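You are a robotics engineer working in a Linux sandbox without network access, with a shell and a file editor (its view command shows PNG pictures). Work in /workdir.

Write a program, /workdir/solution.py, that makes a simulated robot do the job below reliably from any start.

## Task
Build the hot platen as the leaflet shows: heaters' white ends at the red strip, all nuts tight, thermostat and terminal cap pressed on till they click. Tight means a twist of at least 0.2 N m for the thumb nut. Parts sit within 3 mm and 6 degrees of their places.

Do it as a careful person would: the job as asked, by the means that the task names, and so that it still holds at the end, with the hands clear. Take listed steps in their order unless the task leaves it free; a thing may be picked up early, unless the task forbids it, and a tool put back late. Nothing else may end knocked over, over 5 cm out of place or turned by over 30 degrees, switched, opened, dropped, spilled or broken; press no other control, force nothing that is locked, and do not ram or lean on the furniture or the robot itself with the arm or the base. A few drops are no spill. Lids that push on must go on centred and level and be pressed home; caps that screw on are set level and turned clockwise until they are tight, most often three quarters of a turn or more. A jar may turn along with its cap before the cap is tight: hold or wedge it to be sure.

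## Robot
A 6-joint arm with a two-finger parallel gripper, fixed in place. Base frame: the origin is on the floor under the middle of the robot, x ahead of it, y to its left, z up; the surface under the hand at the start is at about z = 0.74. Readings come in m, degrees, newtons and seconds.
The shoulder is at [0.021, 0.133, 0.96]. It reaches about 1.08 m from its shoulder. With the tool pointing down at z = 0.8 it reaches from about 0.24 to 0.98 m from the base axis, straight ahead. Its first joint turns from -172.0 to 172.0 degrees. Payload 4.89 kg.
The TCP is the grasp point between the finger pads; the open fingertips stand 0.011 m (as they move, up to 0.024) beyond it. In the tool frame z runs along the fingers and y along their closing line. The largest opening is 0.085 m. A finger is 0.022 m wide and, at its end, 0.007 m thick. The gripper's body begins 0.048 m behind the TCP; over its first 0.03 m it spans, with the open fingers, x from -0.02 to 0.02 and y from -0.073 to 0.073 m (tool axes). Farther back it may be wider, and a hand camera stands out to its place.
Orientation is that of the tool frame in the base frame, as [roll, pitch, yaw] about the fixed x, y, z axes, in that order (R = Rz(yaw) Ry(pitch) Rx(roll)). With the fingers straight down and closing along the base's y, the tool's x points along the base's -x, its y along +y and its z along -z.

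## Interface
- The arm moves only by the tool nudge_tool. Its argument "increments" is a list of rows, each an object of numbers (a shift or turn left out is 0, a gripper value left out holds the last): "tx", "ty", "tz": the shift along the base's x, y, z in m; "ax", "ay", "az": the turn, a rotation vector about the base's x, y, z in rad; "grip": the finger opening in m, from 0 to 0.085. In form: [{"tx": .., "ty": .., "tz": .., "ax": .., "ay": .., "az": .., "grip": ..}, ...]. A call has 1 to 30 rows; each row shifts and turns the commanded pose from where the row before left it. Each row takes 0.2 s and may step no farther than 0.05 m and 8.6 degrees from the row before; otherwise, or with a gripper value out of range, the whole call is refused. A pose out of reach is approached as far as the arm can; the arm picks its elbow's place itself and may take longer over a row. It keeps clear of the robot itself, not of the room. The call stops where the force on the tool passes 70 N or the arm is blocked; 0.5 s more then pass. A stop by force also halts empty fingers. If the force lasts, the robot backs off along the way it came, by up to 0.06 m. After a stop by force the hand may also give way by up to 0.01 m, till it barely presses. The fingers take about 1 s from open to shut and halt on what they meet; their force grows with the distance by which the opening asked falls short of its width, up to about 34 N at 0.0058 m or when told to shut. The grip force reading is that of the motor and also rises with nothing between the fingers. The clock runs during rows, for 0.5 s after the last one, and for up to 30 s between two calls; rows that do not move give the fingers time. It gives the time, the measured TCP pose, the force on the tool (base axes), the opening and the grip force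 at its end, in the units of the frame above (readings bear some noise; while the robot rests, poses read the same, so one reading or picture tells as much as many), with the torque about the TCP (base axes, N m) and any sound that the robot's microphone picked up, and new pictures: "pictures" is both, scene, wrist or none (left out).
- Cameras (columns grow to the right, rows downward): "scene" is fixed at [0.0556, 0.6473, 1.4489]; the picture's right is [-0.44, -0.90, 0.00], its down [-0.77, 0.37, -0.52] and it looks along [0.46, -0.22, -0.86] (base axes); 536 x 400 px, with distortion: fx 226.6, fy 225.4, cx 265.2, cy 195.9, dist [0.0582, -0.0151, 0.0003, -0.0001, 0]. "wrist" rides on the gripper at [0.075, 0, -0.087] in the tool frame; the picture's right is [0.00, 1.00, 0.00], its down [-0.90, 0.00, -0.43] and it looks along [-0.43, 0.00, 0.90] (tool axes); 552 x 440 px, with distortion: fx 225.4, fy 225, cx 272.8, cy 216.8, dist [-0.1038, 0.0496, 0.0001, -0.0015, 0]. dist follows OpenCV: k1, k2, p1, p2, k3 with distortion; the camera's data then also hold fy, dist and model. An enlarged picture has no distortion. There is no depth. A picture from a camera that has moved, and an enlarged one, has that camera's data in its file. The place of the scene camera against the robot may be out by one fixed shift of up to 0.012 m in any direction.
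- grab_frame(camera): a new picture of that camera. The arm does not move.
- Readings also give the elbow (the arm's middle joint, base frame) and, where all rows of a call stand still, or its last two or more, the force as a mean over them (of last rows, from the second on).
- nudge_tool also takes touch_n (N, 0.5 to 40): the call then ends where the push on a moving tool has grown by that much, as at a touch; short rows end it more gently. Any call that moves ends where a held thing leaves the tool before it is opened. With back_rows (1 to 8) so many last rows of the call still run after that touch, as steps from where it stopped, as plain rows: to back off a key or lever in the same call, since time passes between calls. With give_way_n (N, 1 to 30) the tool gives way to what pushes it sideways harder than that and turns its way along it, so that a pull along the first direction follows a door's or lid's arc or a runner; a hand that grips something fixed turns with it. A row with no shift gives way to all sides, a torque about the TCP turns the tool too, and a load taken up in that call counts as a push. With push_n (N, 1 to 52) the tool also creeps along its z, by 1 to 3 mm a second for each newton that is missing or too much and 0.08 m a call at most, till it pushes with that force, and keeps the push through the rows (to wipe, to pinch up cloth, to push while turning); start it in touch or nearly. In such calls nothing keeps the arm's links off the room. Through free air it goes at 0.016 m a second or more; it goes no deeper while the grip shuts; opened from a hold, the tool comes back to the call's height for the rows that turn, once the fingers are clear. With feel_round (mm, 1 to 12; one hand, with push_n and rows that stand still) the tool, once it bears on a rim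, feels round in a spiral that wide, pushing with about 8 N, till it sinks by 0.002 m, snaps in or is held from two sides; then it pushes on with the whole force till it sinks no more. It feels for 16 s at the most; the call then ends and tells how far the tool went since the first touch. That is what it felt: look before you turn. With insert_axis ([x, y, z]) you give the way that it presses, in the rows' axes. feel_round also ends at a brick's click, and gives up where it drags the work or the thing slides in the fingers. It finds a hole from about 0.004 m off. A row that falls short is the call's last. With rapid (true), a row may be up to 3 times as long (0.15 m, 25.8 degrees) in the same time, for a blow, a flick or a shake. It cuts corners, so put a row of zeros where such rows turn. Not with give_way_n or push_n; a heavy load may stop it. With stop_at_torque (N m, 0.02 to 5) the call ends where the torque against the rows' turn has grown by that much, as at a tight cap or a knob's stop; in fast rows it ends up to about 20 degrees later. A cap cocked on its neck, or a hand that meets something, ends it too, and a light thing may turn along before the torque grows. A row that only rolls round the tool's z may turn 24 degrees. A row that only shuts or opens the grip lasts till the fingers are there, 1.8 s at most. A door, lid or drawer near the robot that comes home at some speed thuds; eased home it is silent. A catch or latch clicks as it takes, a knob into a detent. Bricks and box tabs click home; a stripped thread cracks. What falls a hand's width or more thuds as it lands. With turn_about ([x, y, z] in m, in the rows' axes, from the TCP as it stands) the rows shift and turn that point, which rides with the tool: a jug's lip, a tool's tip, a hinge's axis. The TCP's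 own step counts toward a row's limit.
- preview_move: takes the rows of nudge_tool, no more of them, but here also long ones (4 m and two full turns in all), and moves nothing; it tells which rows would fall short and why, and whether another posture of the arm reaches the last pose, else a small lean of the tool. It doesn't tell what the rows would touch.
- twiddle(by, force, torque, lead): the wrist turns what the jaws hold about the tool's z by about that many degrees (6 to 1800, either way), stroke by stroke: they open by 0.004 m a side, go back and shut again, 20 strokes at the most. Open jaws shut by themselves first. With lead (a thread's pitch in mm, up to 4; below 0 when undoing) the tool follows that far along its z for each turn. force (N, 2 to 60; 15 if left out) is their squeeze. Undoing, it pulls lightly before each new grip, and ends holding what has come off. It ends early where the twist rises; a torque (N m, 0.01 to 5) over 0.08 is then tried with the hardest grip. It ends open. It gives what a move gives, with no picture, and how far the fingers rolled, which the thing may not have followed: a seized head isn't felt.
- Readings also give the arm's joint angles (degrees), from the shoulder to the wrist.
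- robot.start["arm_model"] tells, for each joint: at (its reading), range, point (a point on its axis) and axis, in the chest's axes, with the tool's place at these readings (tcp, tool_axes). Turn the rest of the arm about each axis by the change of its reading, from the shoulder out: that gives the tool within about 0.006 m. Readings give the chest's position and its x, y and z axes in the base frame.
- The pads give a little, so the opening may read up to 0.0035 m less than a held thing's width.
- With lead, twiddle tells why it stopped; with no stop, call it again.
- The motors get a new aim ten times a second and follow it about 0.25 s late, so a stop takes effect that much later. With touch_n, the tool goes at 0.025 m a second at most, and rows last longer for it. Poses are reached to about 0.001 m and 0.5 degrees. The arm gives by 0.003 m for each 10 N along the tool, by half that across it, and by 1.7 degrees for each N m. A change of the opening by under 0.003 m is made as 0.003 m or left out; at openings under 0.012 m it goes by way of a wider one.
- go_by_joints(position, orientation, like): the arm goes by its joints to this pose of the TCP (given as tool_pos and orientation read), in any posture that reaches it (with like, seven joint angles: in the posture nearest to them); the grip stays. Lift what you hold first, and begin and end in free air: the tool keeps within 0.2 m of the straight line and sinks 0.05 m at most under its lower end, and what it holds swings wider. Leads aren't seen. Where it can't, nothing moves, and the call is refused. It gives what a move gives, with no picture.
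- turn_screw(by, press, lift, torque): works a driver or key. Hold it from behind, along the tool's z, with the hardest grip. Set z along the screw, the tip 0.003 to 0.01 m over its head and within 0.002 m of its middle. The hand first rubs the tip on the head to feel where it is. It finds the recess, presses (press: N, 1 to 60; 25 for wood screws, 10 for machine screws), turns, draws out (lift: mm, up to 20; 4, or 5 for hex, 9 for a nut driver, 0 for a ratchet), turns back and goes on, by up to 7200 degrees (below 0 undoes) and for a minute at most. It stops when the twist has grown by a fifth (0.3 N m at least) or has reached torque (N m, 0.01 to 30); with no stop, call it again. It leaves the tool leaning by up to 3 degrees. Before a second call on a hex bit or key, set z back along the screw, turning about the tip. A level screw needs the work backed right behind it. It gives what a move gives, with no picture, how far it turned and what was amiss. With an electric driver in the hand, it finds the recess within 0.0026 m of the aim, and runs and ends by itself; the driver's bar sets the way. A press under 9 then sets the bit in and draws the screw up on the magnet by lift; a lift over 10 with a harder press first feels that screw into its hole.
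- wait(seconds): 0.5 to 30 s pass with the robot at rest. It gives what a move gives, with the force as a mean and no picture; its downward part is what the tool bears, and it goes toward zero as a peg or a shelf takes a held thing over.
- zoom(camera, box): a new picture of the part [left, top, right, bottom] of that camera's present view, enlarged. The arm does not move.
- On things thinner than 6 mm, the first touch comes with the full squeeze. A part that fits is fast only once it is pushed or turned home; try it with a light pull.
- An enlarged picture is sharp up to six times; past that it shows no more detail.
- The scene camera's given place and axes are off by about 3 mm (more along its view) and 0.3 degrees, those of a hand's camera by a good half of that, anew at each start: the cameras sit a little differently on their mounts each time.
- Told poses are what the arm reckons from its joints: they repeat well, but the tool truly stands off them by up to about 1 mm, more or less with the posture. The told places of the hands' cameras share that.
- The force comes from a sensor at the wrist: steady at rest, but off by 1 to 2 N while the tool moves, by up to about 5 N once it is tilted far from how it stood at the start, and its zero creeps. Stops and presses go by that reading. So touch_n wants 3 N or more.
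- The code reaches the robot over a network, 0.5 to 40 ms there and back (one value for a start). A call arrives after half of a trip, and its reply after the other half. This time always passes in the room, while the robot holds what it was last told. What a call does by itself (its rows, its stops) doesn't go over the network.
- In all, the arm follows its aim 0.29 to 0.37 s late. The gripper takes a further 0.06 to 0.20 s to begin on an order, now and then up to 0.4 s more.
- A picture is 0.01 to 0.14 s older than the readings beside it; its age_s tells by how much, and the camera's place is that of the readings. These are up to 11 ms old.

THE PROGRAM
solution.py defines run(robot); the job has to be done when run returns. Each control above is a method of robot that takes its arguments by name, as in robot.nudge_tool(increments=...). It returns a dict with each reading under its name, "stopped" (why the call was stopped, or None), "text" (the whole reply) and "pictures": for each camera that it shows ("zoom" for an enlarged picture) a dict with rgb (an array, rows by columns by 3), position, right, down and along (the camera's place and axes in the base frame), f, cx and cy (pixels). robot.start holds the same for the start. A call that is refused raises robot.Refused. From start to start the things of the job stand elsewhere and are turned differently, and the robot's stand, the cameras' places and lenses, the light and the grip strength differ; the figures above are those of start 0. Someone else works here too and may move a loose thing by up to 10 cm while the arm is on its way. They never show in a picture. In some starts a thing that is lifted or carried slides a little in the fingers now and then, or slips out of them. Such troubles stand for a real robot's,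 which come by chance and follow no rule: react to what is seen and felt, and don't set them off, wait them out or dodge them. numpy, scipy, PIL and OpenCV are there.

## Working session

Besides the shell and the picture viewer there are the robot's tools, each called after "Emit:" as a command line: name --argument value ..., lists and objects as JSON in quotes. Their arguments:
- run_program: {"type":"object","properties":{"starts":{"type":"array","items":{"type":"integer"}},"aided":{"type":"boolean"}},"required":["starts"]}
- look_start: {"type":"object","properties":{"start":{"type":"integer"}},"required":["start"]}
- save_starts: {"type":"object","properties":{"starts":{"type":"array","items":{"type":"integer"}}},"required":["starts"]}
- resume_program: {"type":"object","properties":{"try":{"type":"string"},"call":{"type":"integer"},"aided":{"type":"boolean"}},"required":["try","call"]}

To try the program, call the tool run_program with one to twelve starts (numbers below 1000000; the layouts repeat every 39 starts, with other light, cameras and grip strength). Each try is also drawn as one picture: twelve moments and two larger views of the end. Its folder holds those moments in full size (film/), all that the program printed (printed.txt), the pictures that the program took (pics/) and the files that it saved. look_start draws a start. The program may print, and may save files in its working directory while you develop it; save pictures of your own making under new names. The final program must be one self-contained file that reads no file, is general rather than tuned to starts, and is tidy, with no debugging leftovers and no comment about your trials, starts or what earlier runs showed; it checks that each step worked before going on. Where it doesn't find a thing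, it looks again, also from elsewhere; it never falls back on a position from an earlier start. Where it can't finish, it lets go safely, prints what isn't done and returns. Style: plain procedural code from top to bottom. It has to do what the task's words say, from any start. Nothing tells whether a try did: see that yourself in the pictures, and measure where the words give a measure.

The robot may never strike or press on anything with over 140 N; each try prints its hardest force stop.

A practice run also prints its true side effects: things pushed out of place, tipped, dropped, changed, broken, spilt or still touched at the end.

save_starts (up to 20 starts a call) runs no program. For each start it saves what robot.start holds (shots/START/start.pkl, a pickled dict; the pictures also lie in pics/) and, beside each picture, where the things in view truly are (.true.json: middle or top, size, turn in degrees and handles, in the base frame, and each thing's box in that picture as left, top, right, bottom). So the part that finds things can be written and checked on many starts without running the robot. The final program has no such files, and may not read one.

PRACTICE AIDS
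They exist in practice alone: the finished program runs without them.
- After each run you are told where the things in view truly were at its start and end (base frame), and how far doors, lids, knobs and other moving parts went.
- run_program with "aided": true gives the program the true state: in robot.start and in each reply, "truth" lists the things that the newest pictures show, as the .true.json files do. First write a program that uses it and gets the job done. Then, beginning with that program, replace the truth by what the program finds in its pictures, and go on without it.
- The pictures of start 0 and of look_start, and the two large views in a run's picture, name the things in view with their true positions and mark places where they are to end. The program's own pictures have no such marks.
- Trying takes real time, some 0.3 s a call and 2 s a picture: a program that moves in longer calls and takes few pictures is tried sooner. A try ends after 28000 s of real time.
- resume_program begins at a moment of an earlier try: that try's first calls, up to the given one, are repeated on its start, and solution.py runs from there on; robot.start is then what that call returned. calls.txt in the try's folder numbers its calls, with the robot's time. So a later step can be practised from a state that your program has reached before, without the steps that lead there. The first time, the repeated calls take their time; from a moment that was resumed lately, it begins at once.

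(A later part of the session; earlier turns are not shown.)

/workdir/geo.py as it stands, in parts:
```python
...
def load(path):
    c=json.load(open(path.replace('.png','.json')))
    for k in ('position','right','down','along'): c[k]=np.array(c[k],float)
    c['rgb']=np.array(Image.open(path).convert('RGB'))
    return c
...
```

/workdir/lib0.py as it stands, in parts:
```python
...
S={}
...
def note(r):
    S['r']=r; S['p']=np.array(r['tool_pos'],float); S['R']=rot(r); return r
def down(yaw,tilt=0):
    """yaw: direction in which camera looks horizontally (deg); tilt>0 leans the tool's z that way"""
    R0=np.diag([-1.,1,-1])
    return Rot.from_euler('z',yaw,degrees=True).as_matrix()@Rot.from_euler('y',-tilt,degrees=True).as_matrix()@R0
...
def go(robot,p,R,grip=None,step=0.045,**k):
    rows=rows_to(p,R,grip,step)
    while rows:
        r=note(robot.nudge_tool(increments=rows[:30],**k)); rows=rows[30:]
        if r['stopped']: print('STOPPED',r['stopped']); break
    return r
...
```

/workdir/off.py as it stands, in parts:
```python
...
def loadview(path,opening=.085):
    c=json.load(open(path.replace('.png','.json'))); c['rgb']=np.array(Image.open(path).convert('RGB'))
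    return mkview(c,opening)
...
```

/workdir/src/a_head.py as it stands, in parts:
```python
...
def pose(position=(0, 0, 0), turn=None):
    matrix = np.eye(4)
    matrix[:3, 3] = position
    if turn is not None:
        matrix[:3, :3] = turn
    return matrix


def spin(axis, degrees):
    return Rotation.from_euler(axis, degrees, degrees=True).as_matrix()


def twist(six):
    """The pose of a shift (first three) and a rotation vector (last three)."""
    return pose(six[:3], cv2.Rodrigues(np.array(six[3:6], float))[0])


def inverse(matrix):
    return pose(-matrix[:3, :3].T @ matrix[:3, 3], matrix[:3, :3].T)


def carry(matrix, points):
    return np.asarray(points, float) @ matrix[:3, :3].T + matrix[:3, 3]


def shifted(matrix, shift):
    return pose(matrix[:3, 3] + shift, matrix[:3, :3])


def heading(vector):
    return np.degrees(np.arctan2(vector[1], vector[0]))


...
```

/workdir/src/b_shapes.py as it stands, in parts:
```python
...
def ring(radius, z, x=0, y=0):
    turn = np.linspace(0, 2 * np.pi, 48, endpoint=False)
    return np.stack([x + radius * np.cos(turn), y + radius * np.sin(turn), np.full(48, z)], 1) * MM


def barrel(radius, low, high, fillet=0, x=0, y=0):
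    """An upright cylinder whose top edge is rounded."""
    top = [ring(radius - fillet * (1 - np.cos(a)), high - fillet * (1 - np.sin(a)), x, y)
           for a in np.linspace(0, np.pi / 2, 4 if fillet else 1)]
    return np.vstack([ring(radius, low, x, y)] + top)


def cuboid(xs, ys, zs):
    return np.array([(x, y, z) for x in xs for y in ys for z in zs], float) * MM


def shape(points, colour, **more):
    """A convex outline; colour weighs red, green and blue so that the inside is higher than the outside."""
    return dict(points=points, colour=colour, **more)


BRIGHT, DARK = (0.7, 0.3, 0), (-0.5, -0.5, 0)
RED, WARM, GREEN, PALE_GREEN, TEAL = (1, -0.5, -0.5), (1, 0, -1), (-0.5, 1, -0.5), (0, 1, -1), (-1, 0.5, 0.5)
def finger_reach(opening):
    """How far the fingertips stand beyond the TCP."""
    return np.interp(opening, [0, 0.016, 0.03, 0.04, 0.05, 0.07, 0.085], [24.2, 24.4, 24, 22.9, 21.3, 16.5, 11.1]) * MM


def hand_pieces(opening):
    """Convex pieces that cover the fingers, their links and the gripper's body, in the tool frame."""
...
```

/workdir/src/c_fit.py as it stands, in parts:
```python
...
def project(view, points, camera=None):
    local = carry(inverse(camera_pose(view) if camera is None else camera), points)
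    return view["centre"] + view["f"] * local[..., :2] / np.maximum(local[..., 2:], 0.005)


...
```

View /workdir/pics/m1.png

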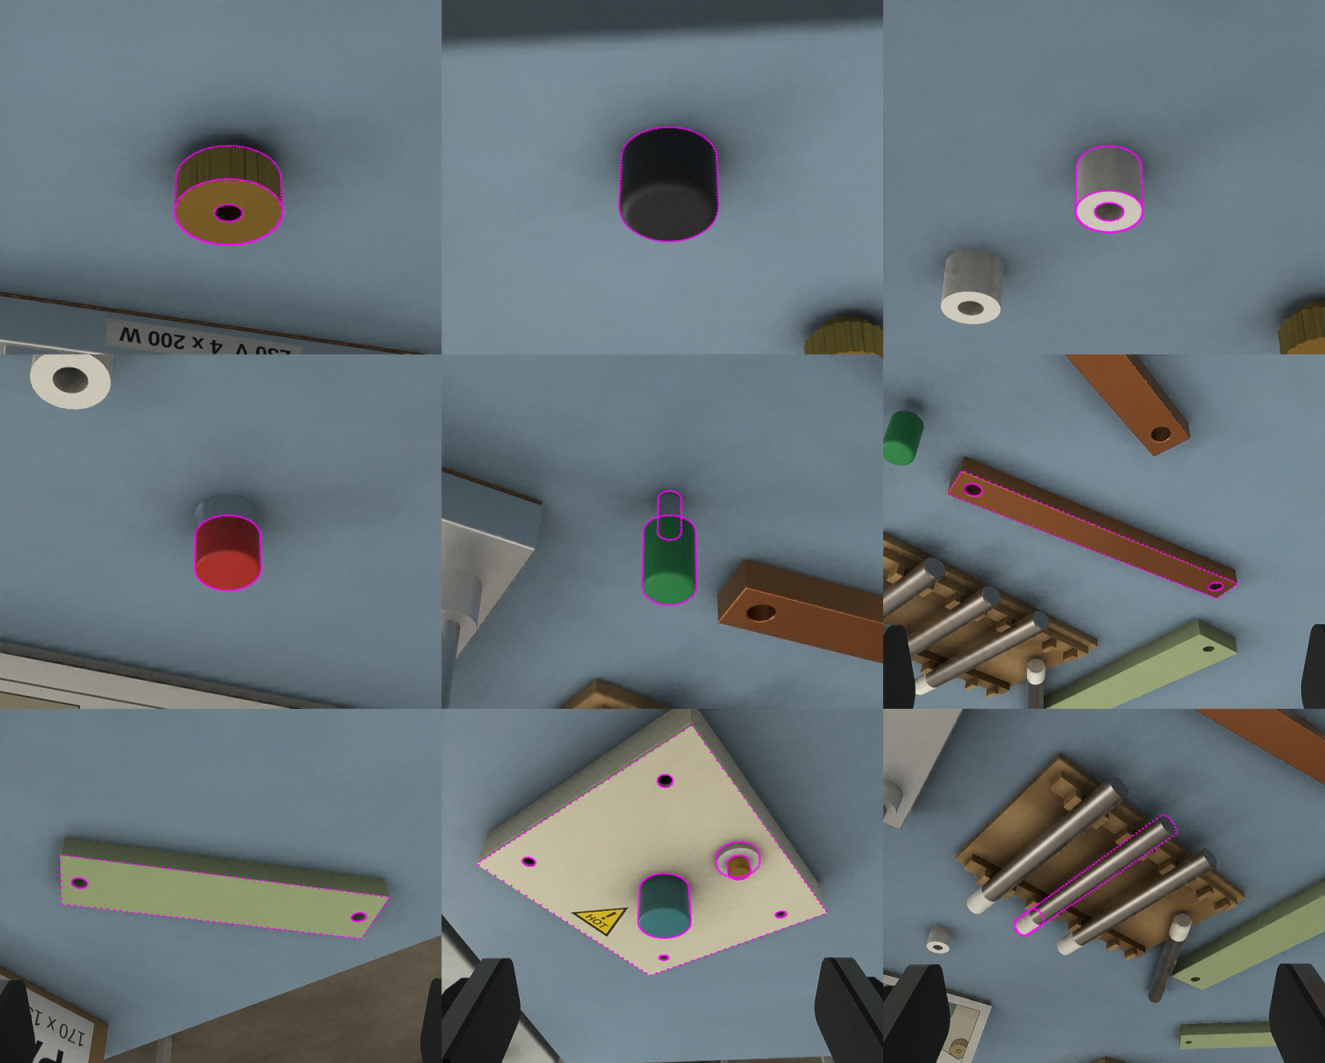

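```bash
cd /workdir
cat lib0.py > solution.py; cat >> solution.py <<'EOF'
import pickle
def run(robot):
    note(robot.start); rng=np.random.default_rng(0)
    R=down(30); p=np.array([.60,.42,.90])
    go(robot,p,R); cmd=np.zeros(3); log=[]
    def do(tag,rows,**k):
        r=note(robot.nudge_tool(increments=[dict(tx=a[0],ty=a[1],tz=a[2]) for a in rows],**k)); cmd[:]+=np.sum(rows,0)
        log.append((tag,cmd.copy(),S['p']-p-cmd,np.degrees(Rot.from_matrix(S['R']@R.T).as_rotvec()),r['joint angles']))
    for k in range(30): do('ramp',[[.0003,0,0]])
    for k in range(15): do('ramp-',[[-.0003,0,0]])
    for k in range(20): do('rand',[rng.uniform(-.003,.003,3)-cmd*.3])
    for k in range(15):
        d=rng.uniform(-.003,.003,3)-cmd*.3; do('slow',[d/10]*10)
    for k in range(15):
        d=rng.uniform(-.003,.003,3)-cmd*.3; a=np.array([1,1,1.])
        pts=[d+a*.003*(-.7)**i for i in range(9)]+[d]; do('dither',np.diff([d*0]+pts,axis=0))
    for k in range(20): do('down',[[0,0,-.001]])
    pickle.dump(log,open('log.pkl','wb'))
EOF
```

```text
(no output)
```

Emit:
run_program --starts '[1]'

```text
start 1: the program ran to its end; ended at 148 s after 116 calls; force stops 0; side effects: none; picture: runs/010_start1/film.png
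truly, at the start (base frame, m): cartridge heater middle [0.463, 0.704, 0.75], turned -179.0 degrees; cartridge heater middle [0.483, 0.616, 0.758], turned -53.0 degrees; cartridge heater middle [0.504, 0.587, 0.758], turned -53.0 degrees; cartridge heater middle [0.526, 0.558, 0.758], turned -53.0 degrees; heat sensor middle [0.457, 0.433, 0.754], turned 39.0 degrees; copper clamp bar middle [0.387, 0.52, 0.745], turned -39.0 degrees; insulating block middle [0.387, 0.683, 0.746], turned 41.0 degrees; copper clamp bar middle [0.391, 0.388, 0.745], turned 119.0 degrees; insulating block middle [0.378, 0.872, 0.746], turned 175.0 degrees; platen cover middle [0.918, 0.156, 0.767], turned 75.0 degrees; white spacer middle [0.781, 0.286, 0.747], turned 84.0 degrees; white spacer middle [0.769, 0.441, 0.747], turned -165.0 degrees; white spacer middle [0.626, 0.646, 0.747], turned -113.0 degrees; white spacer middle [0.726, 0.277, 0.747], turned 42.0 degrees; safety thermostat middle [0.767, 0.507, 0.749], turned -173.0 degrees; terminal cap middle [0.641, 0.125, 0.749], turned 9.0 degrees
truly, at the end (base frame, m): cartridge heater middle [0.463, 0.704, 0.75], turned -179.0 degrees; cartridge heater middle [0.483, 0.616, 0.758], turned -53.0 degrees; cartridge heater middle [0.504, 0.587, 0.758], turned -53.0 degrees; cartridge heater middle [0.526, 0.558, 0.758], turned -53.0 degrees; heat sensor middle [0.457, 0.433, 0.754], turned 39.0 degrees; copper clamp bar middle [0.387, 0.52, 0.745], turned -39.0 degrees; insulating block middle [0.387, 0.683, 0.746], turned 41.0 degrees; copper clamp bar middle [0.391, 0.388, 0.745], turned 119.0 degrees; insulating block middle [0.378, 0.872, 0.746], turned 175.0 degrees; platen cover middle [0.918, 0.156, 0.767], turned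 75.0 degrees; white spacer middle [0.781, 0.286, 0.747], turned 84.0 degrees; white spacer middle [0.769, 0.441, 0.747], turned -165.0 degrees; white spacer middle [0.626, 0.646, 0.747], turned -113.0 degrees; white spacer middle [0.726, 0.277, 0.747], turned 42.0 degrees; safety thermostat middle [0.767, 0.507, 0.749], turned -173.0 degrees; terminal cap middle [0.641, 0.125, 0.749], turned 9.0 degrees
```

```bash
cd /workdir; python3 - <<'EOF'
import pickle,glob,numpy as np
np.set_printoptions(precision=2,suppress=True,linewidth=150)
L=pickle.load(open(sorted(glob.glob('runs/*/log.pkl'))[-1],'rb'))
m=np.mean([l[2] for l in L],0); print(m*1e3)
for l in L[:45:1]: print(l[0],(l[1][0]*1e3).round(1),(l[2]-m)*1e3,l[3],l[4])
for t in ('ramp','rand','slow','dither','down'):
    print(t,np.std([l[2] for l in L if l[0]==t],0)*1e3,np.std([l[3] for l in L if l[0]==t],0))
EOF
```

```text
[-0.53  0.72  0.87]
ramp 0.3 [ 0.63 -0.52 -0.87] [ 0.22  0.01 -0.1 ] [26.5, 31.6, 0.0, 85.8, 117.4, 89.8, -3.4]
ramp 0.6 [ 0.33 -0.52 -0.77] [ 0.22  0.01 -0.1 ] [26.5, 31.6, 0.0, 85.8, 117.4, 89.8, -3.4]
ramp 0.9 [ 0.03 -0.52 -0.77] [ 0.22  0.01 -0.1 ] [26.5, 31.6, 0.0, 85.8, 117.4, 89.8, -3.4]
ramp 1.2 [ 0.63 -0.52 -0.77] [ 0.22  0.01 -0.1 ] [26.5, 31.7, 0.0, 85.6, 117.3, 89.8, -3.5]
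ramp 1.5 [ 0.33 -0.42 -0.67] [ 0.22  0.01 -0.1 ] [26.5, 31.7, 0.0, 85.6, 117.4, 89.8, -3.5]
ramp 1.8 [ 0.03 -0.42 -0.67] [ 0.22  0.01 -0.1 ] [26.5, 31.7, 0.0, 85.6, 117.4, 89.8, -3.5]
ramp 2.1 [ 0.63 -0.72 -0.97] [ 0.22  0.01 -0.1 ] [26.4, 31.8, 0.0, 85.5, 117.3, 89.8, -3.5]
ramp 2.4 [ 0.23 -0.62 -0.87] [ 0.22  0.01 -0.1 ] [26.4, 31.7, 0.0, 85.5, 117.3, 89.8, -3.5]
ramp 2.7 [ 0.03 -0.72 -0.87] [ 0.22  0.01 -0.1 ] [26.4, 31.7, 0.0, 85.5, 117.3, 89.8, -3.5]
ramp 3.0 [-0.27 -0.62 -0.87] [ 0.22  0.01 -0.1 ] [26.4, 31.7, 0.0, 85.5, 117.3, 89.8, -3.5]
ramp 3.3 [ 0.53 -0.92 -0.87] [ 0.22  0.01 -0.1 ] [26.4, 31.8, 0.0, 85.3, 117.2, 89.8, -3.5]
ramp 3.6 [ 0.13 -0.92 -0.77] [ 0.22  0.01 -0.1 ] [26.4, 31.8, 0.0, 85.3, 117.2, 89.8, -3.5]
ramp 3.9 [-0.17 -0.92 -0.77] [ 0.22  0.01 -0.1 ] [26.4, 31.8, 0.0, 85.3, 117.2, 89.8, -3.5]
ramp 4.2 [ 0.53 -0.82 -0.77] [ 0.22  0.01 -0.1 ] [26.3, 31.9, 0.0, 85.2, 117.2, 89.8, -3.6]
ramp 4.5 [ 0.13 -0.82 -0.67] [ 0.22  0.01 -0.1 ] [26.3, 31.9, 0.0, 85.2, 117.2, 89.8, -3.6]
ramp 4.8 [-0.07 -0.82 -0.67] [ 0.22  0.01 -0.1 ] [26.3, 31.9, 0.0, 85.2, 117.2, 89.8, -3.6]
ramp 5.1 [ 0.53 -0.92 -0.67] [ 0.22  0.01 -0.1 ] [26.3, 32.0, 0.0, 85.0, 117.1, 89.8, -3.6]
ramp 5.4 [ 0.23 -0.92 -0.57] [ 0.22  0.01 -0.1 ] [26.3, 32.0, 0.0, 85.0, 117.1, 89.8, -3.6]
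ramp 5.7 [-0.07 -0.92 -0.57] [ 0.22  0.01 -0.1 ] [26.3, 32.0, 0.0, 85.0, 117.1, 89.8, -3.6]
ramp 6.0 [-0.37 -0.92 -0.57] [ 0.22  0.01 -0.1 ] [26.3, 32.0, 0.0, 85.0, 117.1, 89.8, -3.6]
ramp 6.3 [ 0.53 -0.12 -0.77] [ 0.22  0.01 -0.1 ] [26.3, 32.2, 0.0, 84.7, 117.0, 89.8, -3.6]
ramp 6.6 [ 0.33 -0.12 -0.67] [ 0.22  0.01 -0.1 ] [26.3, 32.2, 0.0, 84.8, 117.0, 89.8, -3.6]
ramp 6.9 [ 0.03 -0.12 -0.67] [ 0.22  0.01 -0.1 ] [26.3, 32.2, 0.0, 84.8, 117.0, 89.8, -3.6]
ramp 7.2 [ 0.53 -0.52 -0.67] [ 0.22  0.01 -0.1 ] [26.3, 32.3, 0.0, 84.6, 116.9, 89.8, -3.7]
ramp 7.5 [ 0.23 -0.52 -0.57] [ 0.22  0.01 -0.1 ] [26.3, 32.3, 0.0, 84.6, 117.0, 89.8, -3.7]
ramp 7.8 [-0.07 -0.52 -0.57] [ 0.22  0.01 -0.1 ] [26.3, 32.3, 0.0, 84.6, 117.0, 89.8, -3.7]
ramp 8.1 [ 0.03 -0.42 -0.47] [ 0.22  0.01 -0.1 ] [26.2, 32.3, 0.0, 84.6, 116.9, 89.8, -3.7]
ramp 8.4 [ 0.33 -0.42 -0.77] [ 0.22  0.01 -0.1 ] [26.2, 32.4, 0.0, 84.5, 116.9, 89.8, -3.7]
ramp 8.7 [ 0.03 -0.42 -0.67] [ 0.22  0.01 -0.1 ] [26.2, 32.4, 0.0, 84.5, 116.9, 89.8, -3.7]
ramp 9.0 [-0.27 -0.42 -0.77] [ 0.22  0.01 -0.1 ] [26.2, 32.4, 0.0, 84.5, 116.9, 89.8, -3.7]
ramp- 8.7 [ 0.03 -0.42 -0.77] [ 0.22  0.01 -0.1 ] [26.2, 32.4, 0.0, 84.5, 116.9, 89.8, -3.7]
ramp- 8.4 [ 0.33 -0.42 -0.77] [ 0.22  0.01 -0.1 ] [26.2, 32.4, 0.0, 84.5, 116.9, 89.8, -3.7]
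ramp- 8.1 [ 0.63 -0.42 -0.77] [ 0.22  0.01 -0.1 ] [26.2, 32.4, 0.0, 84.5, 116.9, 89.8, -3.7]
ramp- 7.8 [ 0.03 -0.32 -0.57] [ 0.22  0.01 -0.1 ] [26.3, 32.3, 0.0, 84.6, 117.0, 89.8, -3.7]
ramp- 7.5 [ 0.33 -0.32 -0.67] [ 0.22  0.01 -0.1 ] [26.3, 32.3, 0.0, 84.6, 117.0, 89.8, -3.7]
ramp- 7.2 [ 0.63 -0.32 -0.67] [ 0.22  0.01 -0.1 ] [26.3, 32.3, 0.0, 84.6, 117.0, 89.8, -3.7]
ramp- 6.9 [ 0.93 -0.32 -0.67] [ 0.22  0.01 -0.1 ] [26.3, 32.3, 0.0, 84.6, 117.0, 89.8, -3.7]
ramp- 6.6 [ 0.23 -0.12 -0.77] [ 0.22  0.01 -0.1 ] [26.3, 32.2, 0.0, 84.8, 117.0, 89.8, -3.6]
ramp- 6.3 [ 0.53 -0.22 -0.87] [ 0.22  0.01 -0.1 ] [26.3, 32.2, 0.0, 84.8, 117.0, 89.8, -3.6]
ramp- 6.0 [ 0.83 -0.22 -0.87] [ 0.22  0.01 -0.1 ] [26.3, 32.2, 0.0, 84.8, 117.0, 89.8, -3.6]
ramp- 5.7 [ 0.13 -0.92 -0.77] [ 0.22  0.01 -0.1 ] [26.3, 32.0, 0.0, 85.1, 117.2, 89.8, -3.6]
ramp- 5.4 [ 0.43 -0.82 -0.87] [ 0.22  0.01 -0.1 ] [26.3, 32.0, 0.0, 85.1, 117.1, 89.8, -3.6]
ramp- 5.1 [ 0.73 -0.82 -0.87] [ 0.22  0.01 -0.1 ] [26.3, 32.0, 0.0, 85.1, 117.1, 89.8, -3.6]
ramp- 4.8 [-0.07 -1.12 -0.67] [ 0.22  0.01 -0.1 ] [26.3, 31.9, 0.0, 85.2, 117.2, 89.8, -3.6]
ramp- 4.5 [ 0.23 -1.02 -0.77] [ 0.22  0.01 -0.1 ] [26.3, 31.9, 0.0, 85.2, 117.2, 89.8, -3.6]
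ramp [0.29 0.25 0.11] [0. 0. 0.]
rand [0.3  0.34 0.27] [0.01 0.02 0.  ]
slow [0.54 0.51 0.65] [0. 0. 0.]
dither [0.28 0.17 0.26] [0. 0. 0.]
down [0.12 0.08 0.37] [0. 0. 0.]
```

```bash
cd /workdir; cat >> src/b_shapes.py <<'EOF'
def rod(radius, start, end):
    """A cylinder along x."""
    return barrel(radius, start, end) @ spin("y", 90).T


def holed_slab(half_width, top, colour):
    return [shape(cuboid((-80.8, 80.8), (-half_width, half_width), (top,)), colour)] + [
        shape(ring(3.9, top, x=x), tuple(-c for c in colour)) for x in (-72, 72)]


STUDS = [(-72, 52), (72, -52), (72, 52), (-72, -52)]
STUD_TOP = 78
SLOTS = (-46.8, -17.6, 17.6, 46.8)
SOCKET, POST, TERMINAL = (0, -20), (0, 20), (0, 55)

# A part's origin is the middle of its foot, with z up. The base's y points to the red strip, the cover's y to its
# terminal. A heater's origin is its middle, and its x points to the white end.
SHAPES = {
    "base": [shape(cuboid((-84.5, 84.5), (-74.7, 74.7), (16,)), BRIGHT),
             shape(cuboid((-57.6, 57.6), (68.8, 73.8), (16, 23)), RED),
             shape(barrel(7.4, 16, 28, y=-20), WARM), shape(ring(3.3, 28, y=-20), DARK)]
    + [shape(barrel(3, 29, STUD_TOP, 0.7, x, y), None, only=lambda p: p[:, 2] > 0.032) for x, y in STUDS],
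    "heater": [shape(rod(6.2, -64.7, 64.7), None), shape(rod(6.2, 49, 64.7), BRIGHT)],
    "thermostat": [shape(barrel(8, 7, 18.2, 1.8), RED)],
    "sensor": [shape(barrel(6.5, 11, 29, 1.6), GREEN)],
    "bar": holed_slab(8.9, 10, WARM),
    "block": holed_slab(18.9, 12, PALE_GREEN),
    "spacer": [shape(ring(8, 14), BRIGHT), shape(ring(3.5, 14), DARK), shape(barrel(8, 0, 14), WARM)],
    "cover": [shape(cuboid((-89.8, 89.8), (-79.9, 79.9), (27,)), BRIGHT), shape(barrel(16.8, 27, 55, 1.9), TEAL),
              shape(barrel(6.7, 32, 40, 0.8, *TERMINAL), WARM)] + [shape(ring(3.9, 27, x, y), DARK) for x, y in STUDS],
    "nut": [shape(barrel(12.7, 5, 15), WARM), shape(ring(3.3, 15), DARK)],
    "cap": [shape(barrel(11.9, 0, 18, 2.7), DARK)],
}
WIDTH = {"heater": 0.0123, "thermostat": 0.0158, "sensor": 0.0128, "bar": 0.018, "block": 0.038, "spacer": 0.0158,
         "cover": 0.034, "nut": 0.025, "cap": 0.0236}


def points_of(kind):
    return np.vstack([s["points"] for s in SHAPES[kind]])


EOF
cat > src/f_arm.py <<'EOF'
# ---------------------------------------------------------------- the arm and the hand's camera

def take_in(reply):
    """Keeps the readings of a reply."""
    STATE["tool"] = pose(reply["tool_pos"], spin("xyz", reply["orientation"]))
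    STATE["opening"] = reply["gripper_width"]
    STATE["reply"] = reply
    return reply


def call(name, **arguments):
    """Runs a control that leaves the commanded pose unknown."""
    reply = take_in(getattr(STATE["robot"], name)(**arguments))
    STATE["aim"] = STATE["tool"]
    return reply


def rows_between(start, end, step):
    shift = end[:3, 3] - start[:3, 3]
    turn = Rotation.from_matrix(end[:3, :3] @ start[:3, :3].T).as_rotvec()
    count = max(1, int(np.ceil(max(np.linalg.norm(shift) / step, np.degrees(np.linalg.norm(turn)) / 8.4))))
    return [dict(zip(("tx", "ty", "tz", "ax", "ay", "az"), map(float, np.r_[shift, turn] / count))) for _ in range(count)]


def move(*goals, step=0.045, grip=None, **options):
    """Goes through the goals in straight lines. Returns why it stopped early, or None."""
    rows = []
    for start, end in zip((STATE["aim"],) + goals, goals):
        rows += rows_between(start, end, step)
    if grip is not None:
        rows[0]["grip"] = float(grip)
    for first in range(0, len(rows), 30):
        reply = take_in(STATE["robot"].nudge_tool(increments=rows[first:first + 30], **options))
        if reply["stopped"]:
            STATE["aim"] = STATE["tool"]
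            return reply["stopped"]
    miss = STATE["tool"][:3, 3] - goals[-1][:3, 3]
    if np.linalg.norm(miss) > 4 * MM:
        STATE["aim"] = STATE["tool"]
        return "fell short"
    turn = Rotation.from_matrix(STATE["tool"][:3, :3] @ goals[-1][:3, :3].T).as_rotvec()
    STATE["aim"] = pose(goals[-1][:3, 3] + 0.3 * miss, twist(np.r_[0, 0, 0, 0.3 * turn])[:3, :3] @ goals[-1][:3, :3])
    return None


def set_grip(opening):
    take_in(STATE["robot"].nudge_tool(increments=[{"grip": float(opening)}]))


def tool_turn(yaw, lean=0):
    """Fingers down with the camera looking towards yaw; lean tips the fingers that way."""
    return spin("z", yaw) @ spin("y", -lean) @ np.diag([-1.0, 1.0, -1.0])


def lens_pixels(points):
    """Where points show in the wrist camera's whole picture."""
    lens = STATE["lens"]
    local = carry(inverse(STATE["tool"] @ STATE["mount"]), points)
    flat = np.clip(local[:, :2] / np.maximum(local[:, 2:], 0.005), -1.5, 1.5)
    squared = np.sum(flat ** 2, 1, keepdims=True)
    bent = flat * (1 + lens["dist"][0] * squared + lens["dist"][1] * squared ** 2)
    return bent * lens["f"] + [lens["cx"], lens["cy"]]


def told_pose(picture):
    axes = np.stack([picture["right"], picture["down"], picture["along"]], 1)
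    return pose(picture["position"], Rotation.from_matrix(axes).as_matrix())


def look(points=None, margin=0.01):
    """A picture by the wrist camera, enlarged to these points and a margin round them."""
    size = np.array(STATE["lens"]["rgb"].shape[1::-1], float)
    low, high = np.zeros(2), size
    if points is not None:
        corners = (np.asarray(points)[:, None] + cuboid(*[(-1, 1)] * 3)[None] / MM * margin).reshape(-1, 3)
        pixels = np.clip(lens_pixels(corners), 0, size)
        span = size * np.clip(np.max(np.ptp(pixels, axis=0) / size), 1 / 6, 1)
        low = np.clip((pixels.min(0) + pixels.max(0) - span) / 2, 0, size - span)
        high = low + span
    reply = STATE["robot"].zoom(camera="wrist", box=[int(round(edge)) for edge in (*low, *high)])
    return make_view(reply["pictures"]["zoom"], STATE["tool"], STATE["opening"])


EOF
cat > src/d_view.py <<'EOF'
def make_view(picture, tool, opening):
    """A picture with its camera's data, the hand masked out and the colours evened by those of the table."""
    axes = np.stack([picture["right"], picture["down"], picture["along"]], 1)
    view = {"told": pose(picture["position"], Rotation.from_matrix(axes).as_matrix()), "f": picture["f"],
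            "centre": np.array([picture["cx"], picture["cy"]]), "tool": tool}
    hand = np.zeros(picture["rgb"].shape[:2], np.uint8)
    for piece in hand_pieces(opening):
        cv2.fillConvexPoly(hand, cv2.convexHull(project(view, carry(tool, piece)).astype(np.int32)), 1)
    view["clear"] = hand == 0
    view["image"] = picture["rgb"].astype(np.float32)
    return view


EOF
cat > exp_head.py <<'EOF'
def show(P): return np.round(np.r_[(P[:3,3])*1e3,Rotation.from_matrix(P[:3,:3]).as_euler('xyz',degrees=True)],2)
def begin(robot):
    STATE.update(robot=robot,mount_error=np.zeros(6),lens=robot.start['pictures']['wrist'])
    take_in(robot.start); STATE['aim']=STATE['tool']; STATE['mount']=inverse(STATE['tool'])@told_pose(STATE['lens'])
def aim_camera(point,yaw,lean,dist,off=0):
    R=tool_turn(yaw,lean); T=pose((0,0,0),R); C=T@STATE['mount']; d=C[:3,:3]@np.array([0,-np.sin(np.radians(off)),np.cos(np.radians(off))])
    return pose(np.array(point)-d*dist-C[:3,3],R)
def calibrate(B):
    V=[]; c=carry(B,[0,0,.03]); b=heading(c)
    for yaw,lean in ((-90,0),(0,-20),(0,20),(90,0)):
        move(aim_camera(c,b+yaw,lean,.25,10)); V.append(look(carry(B,points_of('base')),.005))
    B,s=fit(V,SHAPES['base'],B,(5,5,1.5,.2,.2,3),(5,3,2,1,.7,.5),True); print('cal',STATE['mount_error']*1e3,show(B),s)
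    return B
def over(p,z,R): return pose([p[0],p[1],TABLE+z*MM],R)
def travel(goal,grip=None,z=125):
    move(over(STATE['aim'][:3,3],z,STATE['aim'][:3,:3]),over(goal[:3,3],z,goal[:3,:3]),goal,grip=grip)
def settle(goal,pt,tol=.25,tries=6):
    for k in range(tries):
        e=(carry(goal,pt)-carry(STATE['tool'],pt))
        if np.linalg.norm(e[:2])<tol*MM: break
        a=shifted(STATE['aim'],[e[0]*.6,e[1]*.6,0]); move(shifted(a,[0,0,.003]),a)
    return k
def pick(kind,P,yaw,tip,free=(4,4,.5,0,0,0)):
    R=tool_turn(yaw); w=WIDTH[kind]
    travel(over(P[:3,3],85,R),grip=w+.014)
    P,s=fit([look(carry(P,points_of(kind)),.01)],SHAPES[kind],P,free); print(kind,show(P),s)
    g=over(P[:3,3],finger_reach(w)/MM+tip,R); move(shifted(g,[0,0,.01]),g,step=.02); set_grip(0)
    H0=inverse(STATE['tool'])@P
    move(shifted(g,[0,0,.03]),step=.02)
    P=STATE['tool']@H0
    Q,s=fit([look(carry(P,points_of(kind)),.004)],SHAPES[kind],P,(2,2,2,1,1,1) ); H=inverse(STATE['tool'])@Q
    print(' held',STATE['opening'],show(H0),show(H),s)
    return H
EOF
cat > exp1.py <<'EOF'
def probe(H,B,xy,top,yaw,depth,offs,touch=10):
    R=tool_turn(yaw); tgt=carry(B,np.array([*xy,top])*MM); foot=H[:3,3]
    for k,o in enumerate(offs):
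        g=pose(tgt+R@np.array([o[0],o[1],0])*MM+[0,0,.003]-R@foot,R)
        if k==0: travel(g,z=140)
        else: move(g)
        n=settle(g,foot); e0=R.T@(carry(STATE['tool'],foot)-tgt)*1e3
        st=move(shifted(STATE['aim'],[0,0,-.003-depth*MM]),step=.0015,touch_n=touch)
        e=R.T@(carry(STATE['tool'],foot)-tgt)*1e3
        print(o,n,e0.round(1),e.round(1),STATE['reply']['force'],STATE['reply']['moment'],bool(st),STATE['reply'].get('sound'))
        move(shifted(STATE['aim'],[0,0,(e[2]+4)*MM]),step=.005)
def run(robot):
    begin(robot); B=calibrate(pose([.6013,.4176,TABLE],spin('z',-44.4)))
    offs=[(0,0),(.6,0),(0,.6),(-1,0),(0,-1),(1.4,0),(0,1.4),(-1.9,0),(0,-1.9),(0,2.6)]
    for kind,xy,yaw,tip,site,top,depth in (('spacer',(.726,.277),-60,3,STUDS[1],78,8),('sensor',(.457,.433),135,16,SOCKET,28,7),('thermostat',(.767,.507),60,8,POST,32,2.5),('nut',(.507,.304),20,6,STUDS[1],78,5)):
        P=pose([*xy,TABLE]); H=pick(kind,P,yaw,tip)
        probe(H,B,site,top,45.4,depth,offs)
        Q,s=fit([look(carry(STATE['tool']@H,points_of(kind)),.004)],SHAPES[kind],STATE['tool']@H,(2,2,2,1,1,1)); print('after',show(inverse(STATE['tool'])@Q),s)
        g=over(xy,finger_reach(WIDTH[kind])/MM+tip,tool_turn(yaw)); travel(shifted(g,[0,0,.01]),z=140); move(g,step=.005); set_grip(WIDTH[kind]+.01)
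    move(shifted(g,[0,0,.1]))
EOF
cat src/[a-f]_*.py exp_head.py exp1.py > solution.py
```

```text
(no output)
```

Emit:
run_program --starts '[1]'

```text
start 1: the program ran to its end; ended at 418 s after 381 calls; force stops 0; side effects: none; picture: runs/011_start1/film.png
truly, at the start (base frame, m): cartridge heater middle [0.463, 0.704, 0.75], turned -179.0 degrees; cartridge heater middle [0.483, 0.616, 0.758], turned -53.0 degrees; cartridge heater middle [0.504, 0.587, 0.758], turned -53.0 degrees; cartridge heater middle [0.526, 0.558, 0.758], turned -53.0 degrees; heat sensor middle [0.457, 0.433, 0.754], turned 39.0 degrees; copper clamp bar middle [0.387, 0.52, 0.745], turned -39.0 degrees; insulating block middle [0.387, 0.683, 0.746], turned 41.0 degrees; copper clamp bar middle [0.391, 0.388, 0.745], turned 119.0 degrees; insulating block middle [0.378, 0.872, 0.746], turned 175.0 degrees; platen cover middle [0.918, 0.156, 0.767], turned 75.0 degrees; white spacer middle [0.781, 0.286, 0.747], turned 84.0 degrees; white spacer middle [0.769, 0.441, 0.747], turned -165.0 degrees; white spacer middle [0.626, 0.646, 0.747], turned -113.0 degrees; white spacer middle [0.726, 0.277, 0.747], turned 42.0 degrees; safety thermostat middle [0.767, 0.507, 0.749], turned -173.0 degrees; terminal cap middle [0.641, 0.125, 0.749], turned 9.0 degrees
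truly, at the end (base frame, m): cartridge heater middle [0.463, 0.704, 0.75], turned -179.0 degrees; cartridge heater middle [0.483, 0.616, 0.758], turned -53.0 degrees; cartridge heater middle [0.504, 0.587, 0.758], turned -53.0 degrees; cartridge heater middle [0.526, 0.558, 0.758], turned -53.0 degrees; heat sensor middle [0.457, 0.433, 0.754], turned 39.0 degrees; copper clamp bar middle [0.387, 0.52, 0.745], turned -39.0 degrees; insulating block middle [0.387, 0.683, 0.746], turned 41.0 degrees; copper clamp bar middle [0.391, 0.388, 0.745], turned 119.0 degrees; insulating block middle [0.378, 0.872, 0.746], turned 175.0 degrees; platen cover middle [0.918, 0.156, 0.767], turned 75.0 degrees; white spacer middle [0.781, 0.286, 0.747], turned 84.0 degrees; white spacer middle [0.769, 0.441, 0.747], turned -165.0 degrees; white spacer middle [0.626, 0.646, 0.747], turned -113.0 degrees; white spacer middle [0.726, 0.278, 0.747], turned 39.0 degrees; safety thermostat middle [0.767, 0.507, 0.749], turned -173.0 degrees; terminal cap middle [0.641, 0.125, 0.749], turned 9.0 degrees
 -0.02, 0.01] False None
(0, 2.6) 5 [-0.1  2.5 -5.4] [-0.3  2.5  4.7] [-0.2, -0.4, 0.4] [0.04, -0.05, 0.01] False None
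after [ -70.65 -116.03  115.39  179.09    0.72   27.51] 0.0
thermostat [767.22 507.17 740.26   0.    -0.    -0.  ] 1.0
 held 0.0 [ 139.88 -149.47  134.2   176.43    1.31   18.66] [ 138.51 -149.98  132.61  176.59    1.4    18.73] 1.0
(0, 0) 5 [-0.8 -0.7 13.4] [-0.8 -0.4 19.3] [-0.6, -0.1, 0.8] [0.0, -0.08, 0.0] False None
(0.6, 0) 5 [ 0.9 -0.4 -4.7] [ 0.6 -0.7  0.7] [-0.5, -0.4, 0.6] [0.06, -0.09, 0.02] False None
(0, 0.6) 5 [-0.2  0.6 -5.7] [ 0.1  0.4 -0.1] [-0.6, -0.4, 0.5] [0.03, -0.09, 0.01] False None
(-1, 0) 5 [-1.2 -0.7 -3.2] [-1.2 -0.4  2.2] [-0.2, -0.3, 0.5] [0.03, -0.05, 0.01] False None
(0, -1) 2 [ 0.1 -0.8 -3.9] [-0.3 -1.   1.7] [-0.3, -0.3, 0.5] [0.03, -0.04, 0.02] False None
(1.4, 0) 5 [ 1.2 -0.1 -6.1] [ 1.4 -0.2 -0.2] [-0.4, -0.4, 0.7] [0.04, -0.05, 0.01] False None
(0, 1.4) 5 [-0.6  1.7 -4.3] [-0.8  1.6  1.3] [-0.6, -0.2, 1.0] [0.01, -0.09, 0.01] False None
(-1.9, 0) 2 [-2.   0.2 -3.9] [-1.6  0.1  1.7] [-0.4, -0.4, 0.9] [0.05, -0.05, 0.01] False None
(0, -1.9) 5 [ 0.5 -2.3 -4.5] [ 0.5 -2.1  1.3] [-0.6, -0.8, 0.8] [0.1, -0.09, 0.01] False None
(0, 2.6) 5 [-0.1  2.4 -5.4] [ 0.2  2.6 -0.3] [-0.6, -0.5, 0.5] [0.06, -0.09, 0.01] False None
after [ 138.57 -149.88  132.68  176.59    1.39   18.73] 0.002789412438869476
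nut [507.62 303.95 740.07  -0.     0.    -0.  ] 1.0
 held 0.0 [ -0.28 -51.45 132.15 173.41   1.69  13.5 ] [  0.89 -52.37 131.38 173.42   1.82  13.46] 1.0
(0, 0) 5 [ 0.2  0.2 62.1] [ 0.2  0.4 70. ] [-0.3, -0.7, 1.3] [0.07, -0.04, 0.0] False None
(0.6, 0) 5 [ 0.6 -0.1 -3.7] [0.7 0.1 4.3] [0.2, -0.1, 1.0] [0.0, 0.0, 0.02] False None
(0, 0.6) 2 [-0.1  0.7 -4.6] [-0.7  0.3  3.7] [-0.5, -0.5, 1.3] [0.04, -0.1, 0.0] False None
(-1, 0) 5 [-1.7  0.4 -5.1] [-0.9  0.2  2.6] [0.0, -0.4, 1.2] [0.03, -0.01, 0.02] False None
(0, -1) 5 [-0.4 -0.7 -4. ] [ 0.4 -1.2  3.7] [-0.1, -0.2, 1.2] [0.0, -0.03, 0.02] False None
(1.4, 0) 5 [ 1.6  0.5 -4.1] [1.8 0.8 3.6] [0.2, -0.4, 1.2] [0.0, 0.01, 0.01] False None
(0, 1.4) 5 [ 0.2  1.8 -4.4] [0.4 2.1 3.6] [0.2, -0.4, 0.8] [0.04, 0.02, 0.02] False None
(-1.9, 0) 5 [-1.8 -0.6 -4.3] [-1.6 -0.3  4.2] [0.1, 0.1, 0.9] [-0.04, 0.01, 0.02] False None
(0, -1.9) 1 [-0.1 -1.8 -4.2] [ 0.3 -1.8  3.2] [-0.1, -0.5, 0.6] [0.05, -0.03, 0.01] False None
(0, 2.6) 5 [ 0.1  2.8 -5.1] [-0.   2.8  3. ] [0.0, -0.6, 0.7] [0.06, -0.01, 0.01] False None
after [  2.39 -51.61 132.18 173.45   1.69  13.47] 0.16150712884447108
```

```bash
cd /workdir; R=$(ls -d runs/*|tail -1); head -30 $R/printed.txt
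```

```text
cal [-1.69776629 -2.65130797 -1.24759381  0.74796723  0.41670036  4.1686264 ] [ 6.0153e+02  4.1777e+02  7.4032e+02  9.0000e-02 -1.4000e-01 -4.4990e+01] 0.7334257373691413
spacer [726.57 277.51 740.5   -0.    -0.    -0.  ] 0.9712561328205274
 held 0.0 [  49.12  105.24  124.02 -179.64   -0.21   16.  ] [ 4.8890e+01  1.0599e+02  1.2342e+02 -1.7985e+02 -8.0000e-02  1.5990e+01] 0.9838786823561542
(0, 0) 5 [-0.   0.3 -4.1] [-0.6 -0.   7.4] [-0.2, -0.2, 0.3] [0.02, -0.04, 0.01] False None
(0.6, 0) 5 [ 1.3  0.2 -2.2] [1.1 0.5 8.7] [-0.1, -0.3, 0.2] [0.04, -0.01, 0.01] False None
(0, 0.6) 5 [ 0.1 -0.  -2.8] [0.3 0.3 8.5] [0.0, -0.3, 0.3] [0.03, 0.0, 0.01] False None
(-1, 0) 5 [-1.  -1.1 -3.8] [-0.9 -0.6  7.1] [-0.2, -0.4, 0.2] [0.05, -0.03, 0.01] False None
(0, -1) 2 [-0.1 -1.2 -2.3] [-0.  -1.1  8.7] [-0.3, -0.5, 0.1] [0.06, -0.06, 0.01] False None
(1.4, 0) 5 [ 1.5 -0.2 -2.3] [ 1.8 -0.2  8.6] [-0.1, 0.1, 0.1] [-0.02, -0.01, 0.01] False None
(0, 1.4) 5 [-0.2  1.6 -3.7] [-0.4  1.1  7.2] [-0.3, -0.1, 0.2] [0.01, -0.03, 0.01] False None
(-1.9, 0) 5 [-1.8 -0.7 -2. ] [-1.7 -0.3  8.7] [0.4, -0.1, 0.1] [0.01, 0.06, 0.0] False None
(0, -1.9) 1 [ 0.1 -1.9 -2.8] [-0.4 -2.3  8.6] [-0.2, -0.2, 0.2] [0.03, -0.04, 0.02] False None
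(0, 2.6) 4 [ 0.1  2.8 -3.6] [-0.4  2.5  6.9] [0.1, -0.2, 0.3] [0.02, 0.01, 0.01] False None
after [ 4.8650e+01  1.0562e+02  1.2373e+02 -1.7986e+02 -2.0000e-02  1.5980e+01] 0.14239602905447768
sensor [457.05 432.99 739.8   -0.     0.    -0.  ] 1.0
 held 0.0 [ -70.39 -115.64  114.95  179.34    0.46   27.5 ] [ -70.65 -116.03  115.39  179.09    0.72   27.51] 1.0
(0, 0) 5 [-0.1  0.5  1.9] [ 0.5  0.  11.5] [-0.3, -0.5, 0.5] [0.06, -0.05, 0.0] False None
(0.6, 0) 5 [ 0.8  0.2 -5.1] [0.8 0.1 4.6] [-0.3, 0.0, 0.4] [0.0, -0.05, 0.0] False None
(0, 0.6) 5 [-0.6  1.3 -3.4] [-0.4  1.1  6.4] [-0.4, -0.2, 0.0] [0.03, -0.07, 0.01] False None
(-1, 0) 5 [-0.9 -0.7 -5.3] [-1.  -0.7  5.2] [-0.3, 0.0, 0.2] [0.01, -0.05, 0.01] False None
(0, -1) 5 [ 0.1 -0.9 -4.8] [-0.  -0.8  5.6] [-0.3, 0.1, 0.0] [-0.02, -0.06, 0.01] False None
(1.4, 0) 5 [ 1.3 -0.6 -4.4] [ 1.2 -0.5  5.4] [0.0, -0.2, 0.3] [0.02, -0.02, 0.0] False None
(0, 1.4) 5 [ 0.2  1.2 -4.3] [0.1 1.6 5.8] [-0.7, -0.4, 0.3] [0.06, -0.12, 0.01] False None
(-1.9, 0) 5 [-1.3  0.4 -4.8] [-1.9 -0.3  3.9] [-0.4, -0.5, 0.5] [0.06, -0.06, 0.01] False None
(0, -1.9) 5 [ 0.2 -1.9 -3.5] [-0.  -1.9  6.5] [-0.1, -0.7, -0.1] [0.09, -0.02, 0.01] False None
(0, 2.6) 5 [-0.1  2.5 -5.4] [-0.3  2.5  4.7] [-0.2, -0.4, 0.4] [0.04, -0.05, 0.01] False None
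after [ -70.65 -116.03  115.39  179.09    0.72   27.51] 0.0
thermostat [767.22 507.17 740.26   0.    -0.    -0.  ] 1.0
 held 0.0 [ 139.88 -149.47  134.2   176.43    1.31   18.66] [ 138.51 -149.98  132.61  176.59    1.4    18.73] 1.0
(0, 0) 5 [-0.8 -0.7 13.4] [-0.8 -0.4 19.3] [-0.6, -0.1, 0.8] [0.0, -0.08, 0.0] False None
```

```bash
cd /workdir; R=$(ls -d runs/*|tail -1); head -24 $R/calls.txt; python3 - <<'EOF'
from off import *
for f in sorted(glob.glob('runs/011_start1/pics/*zoom.png'))[:8]: print(f[-12:],show(loadview(f)['tool']))
EOF
```

```text
1 2.2 s nudge_tool
2 2.2 s zoom
3 5.0 s nudge_tool
4 5.0 s zoom
5 6.6 s nudge_tool
6 6.7 s zoom
7 9.6 s nudge_tool
8 9.6 s zoom
9 12.6 s nudge_tool
10 12.6 s zoom
11 13.4 s nudge_tool
12 14.8 s nudge_tool
13 15.6 s nudge_tool
14 15.6 s zoom
15 20.4 s nudge_tool
16 21.4 s nudge_tool
17 22.4 s nudge_tool
18 23.4 s nudge_tool
19 24.4 s nudge_tool
20 25.4 s nudge_tool
21 26.4 s nudge_tool
22 28.6 s nudge_tool
23 29.8 s nudge_tool
24 30.6 s nudge_tool
002_zoom.png [606.   411.36 184.29 179.95  -0.   124.93]
004_zoom.png [ 651.23  451.8   172.03  179.97  -19.8  -145.01]
007_zoom.png [ 564.73  391.39  176.82  179.87   20.35 -145.25]
009_zoom.png [ 5.9734e+02  4.2497e+02  1.8341e+02 -1.7999e+02  1.0000e-02 -5.5420e+01]
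012_zoom.png [ 6.4954e+02  3.6548e+02  1.2571e+02  1.7955e+02 -1.4000e-01  1.6130e+01]
016_zoom.png [ 6.4955e+02  3.6662e+02  1.2468e+02  1.7954e+02 -1.7000e-01  1.6010e+01]
111_zoom.png [ 7.2437e+02  2.9283e+02  2.0499e+02  1.7990e+02 -3.1000e-01 -1.3488e+02]
118_zoom.png [ 5.7465e+02  3.6234e+02  1.1495e+02 -1.7970e+02  3.4000e-01  2.7400e+01]
```

```bash
cd /workdir
python3 - <<'EOF'
s=open('src/f_arm.py').read()
s=s.replace('''def rows_between(start''','''def posture(tool):
    """For a tool pose: the first joint's angle, the last joint's, and how much farther the arm could stretch."""
    down = tool[:3, 2]
    wrist = tool[:3, 3] - 0.242 * down - STATE["shoulder"]
    first = heading(wrist) - np.degrees(np.arcsin(min(0.1333 / np.linalg.norm(wrist[:2]), 1)))
    plane = spin("z", first)
    outward = np.cross(down, plane[:, 1])
    outward /= np.linalg.norm(outward)
    last = np.degrees(np.arctan2(np.cross(tool[:3, 0], outward) @ down, -outward @ tool[:3, 0]))
    return first, last, 0.817 - np.linalg.norm(((wrist - 0.0997 * outward) @ plane)[[0, 2]])


def within_reach(tool):
    _, last, spare = posture(tool)
    return abs(last) < 160 and spare > 0.008


def route(start, end):
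    """The goals that lead to end without winding the last joint past its stop."""
    (first_a, last_a, _), (first_b, last_b, _) = posture(start), posture(end)
    if abs(last_b - last_a) < 120:
        return [end]
    return [pose((start[:3, 3] + end[:3, 3]) / 2, tool_turn((first_a + first_b - last_a - last_b) / 2)), end]


def rows_between(start''')
s=s.replace('''    rows = []
    for start, end in zip((STATE["aim"],) + goals, goals):
        rows += rows_between(start, end, step)
''','''    rows, start = [], STATE["aim"]
    for goal in goals:
        for end in route(start, goal):
            rows += rows_between(start, end, step)
            start = end
''')
s=s.replace('''def told_pose(picture):
    axes = np.stack([picture["right"], picture["down"], picture["along"]], 1)
    return pose(picture["position"], Rotation.from_matrix(axes).as_matrix())


''','')
open('src/f_arm.py','w').write(s)
s=open('src/d_view.py').read()
s='''def told_pose(picture):
    axes = np.stack([picture["right"], picture["down"], picture["along"]], 1)
    return pose(picture["position"], Rotation.from_matrix(axes).as_matrix())


'''+s.replace('''    axes = np.stack([picture["right"], picture["down"], picture["along"]], 1)
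    view = {"told": pose(picture["position"], Rotation.from_matrix(axes).as_matrix()), "f": picture["f"],
            "centre": np.array([picture["cx"], picture["cy"]]), "tool": tool}''','''    view = {"told": told_pose(picture), "f": picture["f"], "centre": np.array([picture["cx"], picture["cy"]]), "tool": tool}''')
open('src/d_view.py','w').write(s)
s=open('exp_head.py').read()
s=s.replace("take_in(robot.start);","STATE['shoulder']=np.array(robot.start['chest position'])+robot.start['arm_model']['point'][0]; take_in(robot.start);")
s=s.replace("    H0=inv","    print(posture(STATE['tool']),STATE['reply']['joint angles'])\n    H0=inv")
open('exp_head.py','w').write(s)
EOF
cat src/[a-f]_*.py exp_head.py exp1.py > solution.py
```

```text
(no output)
```

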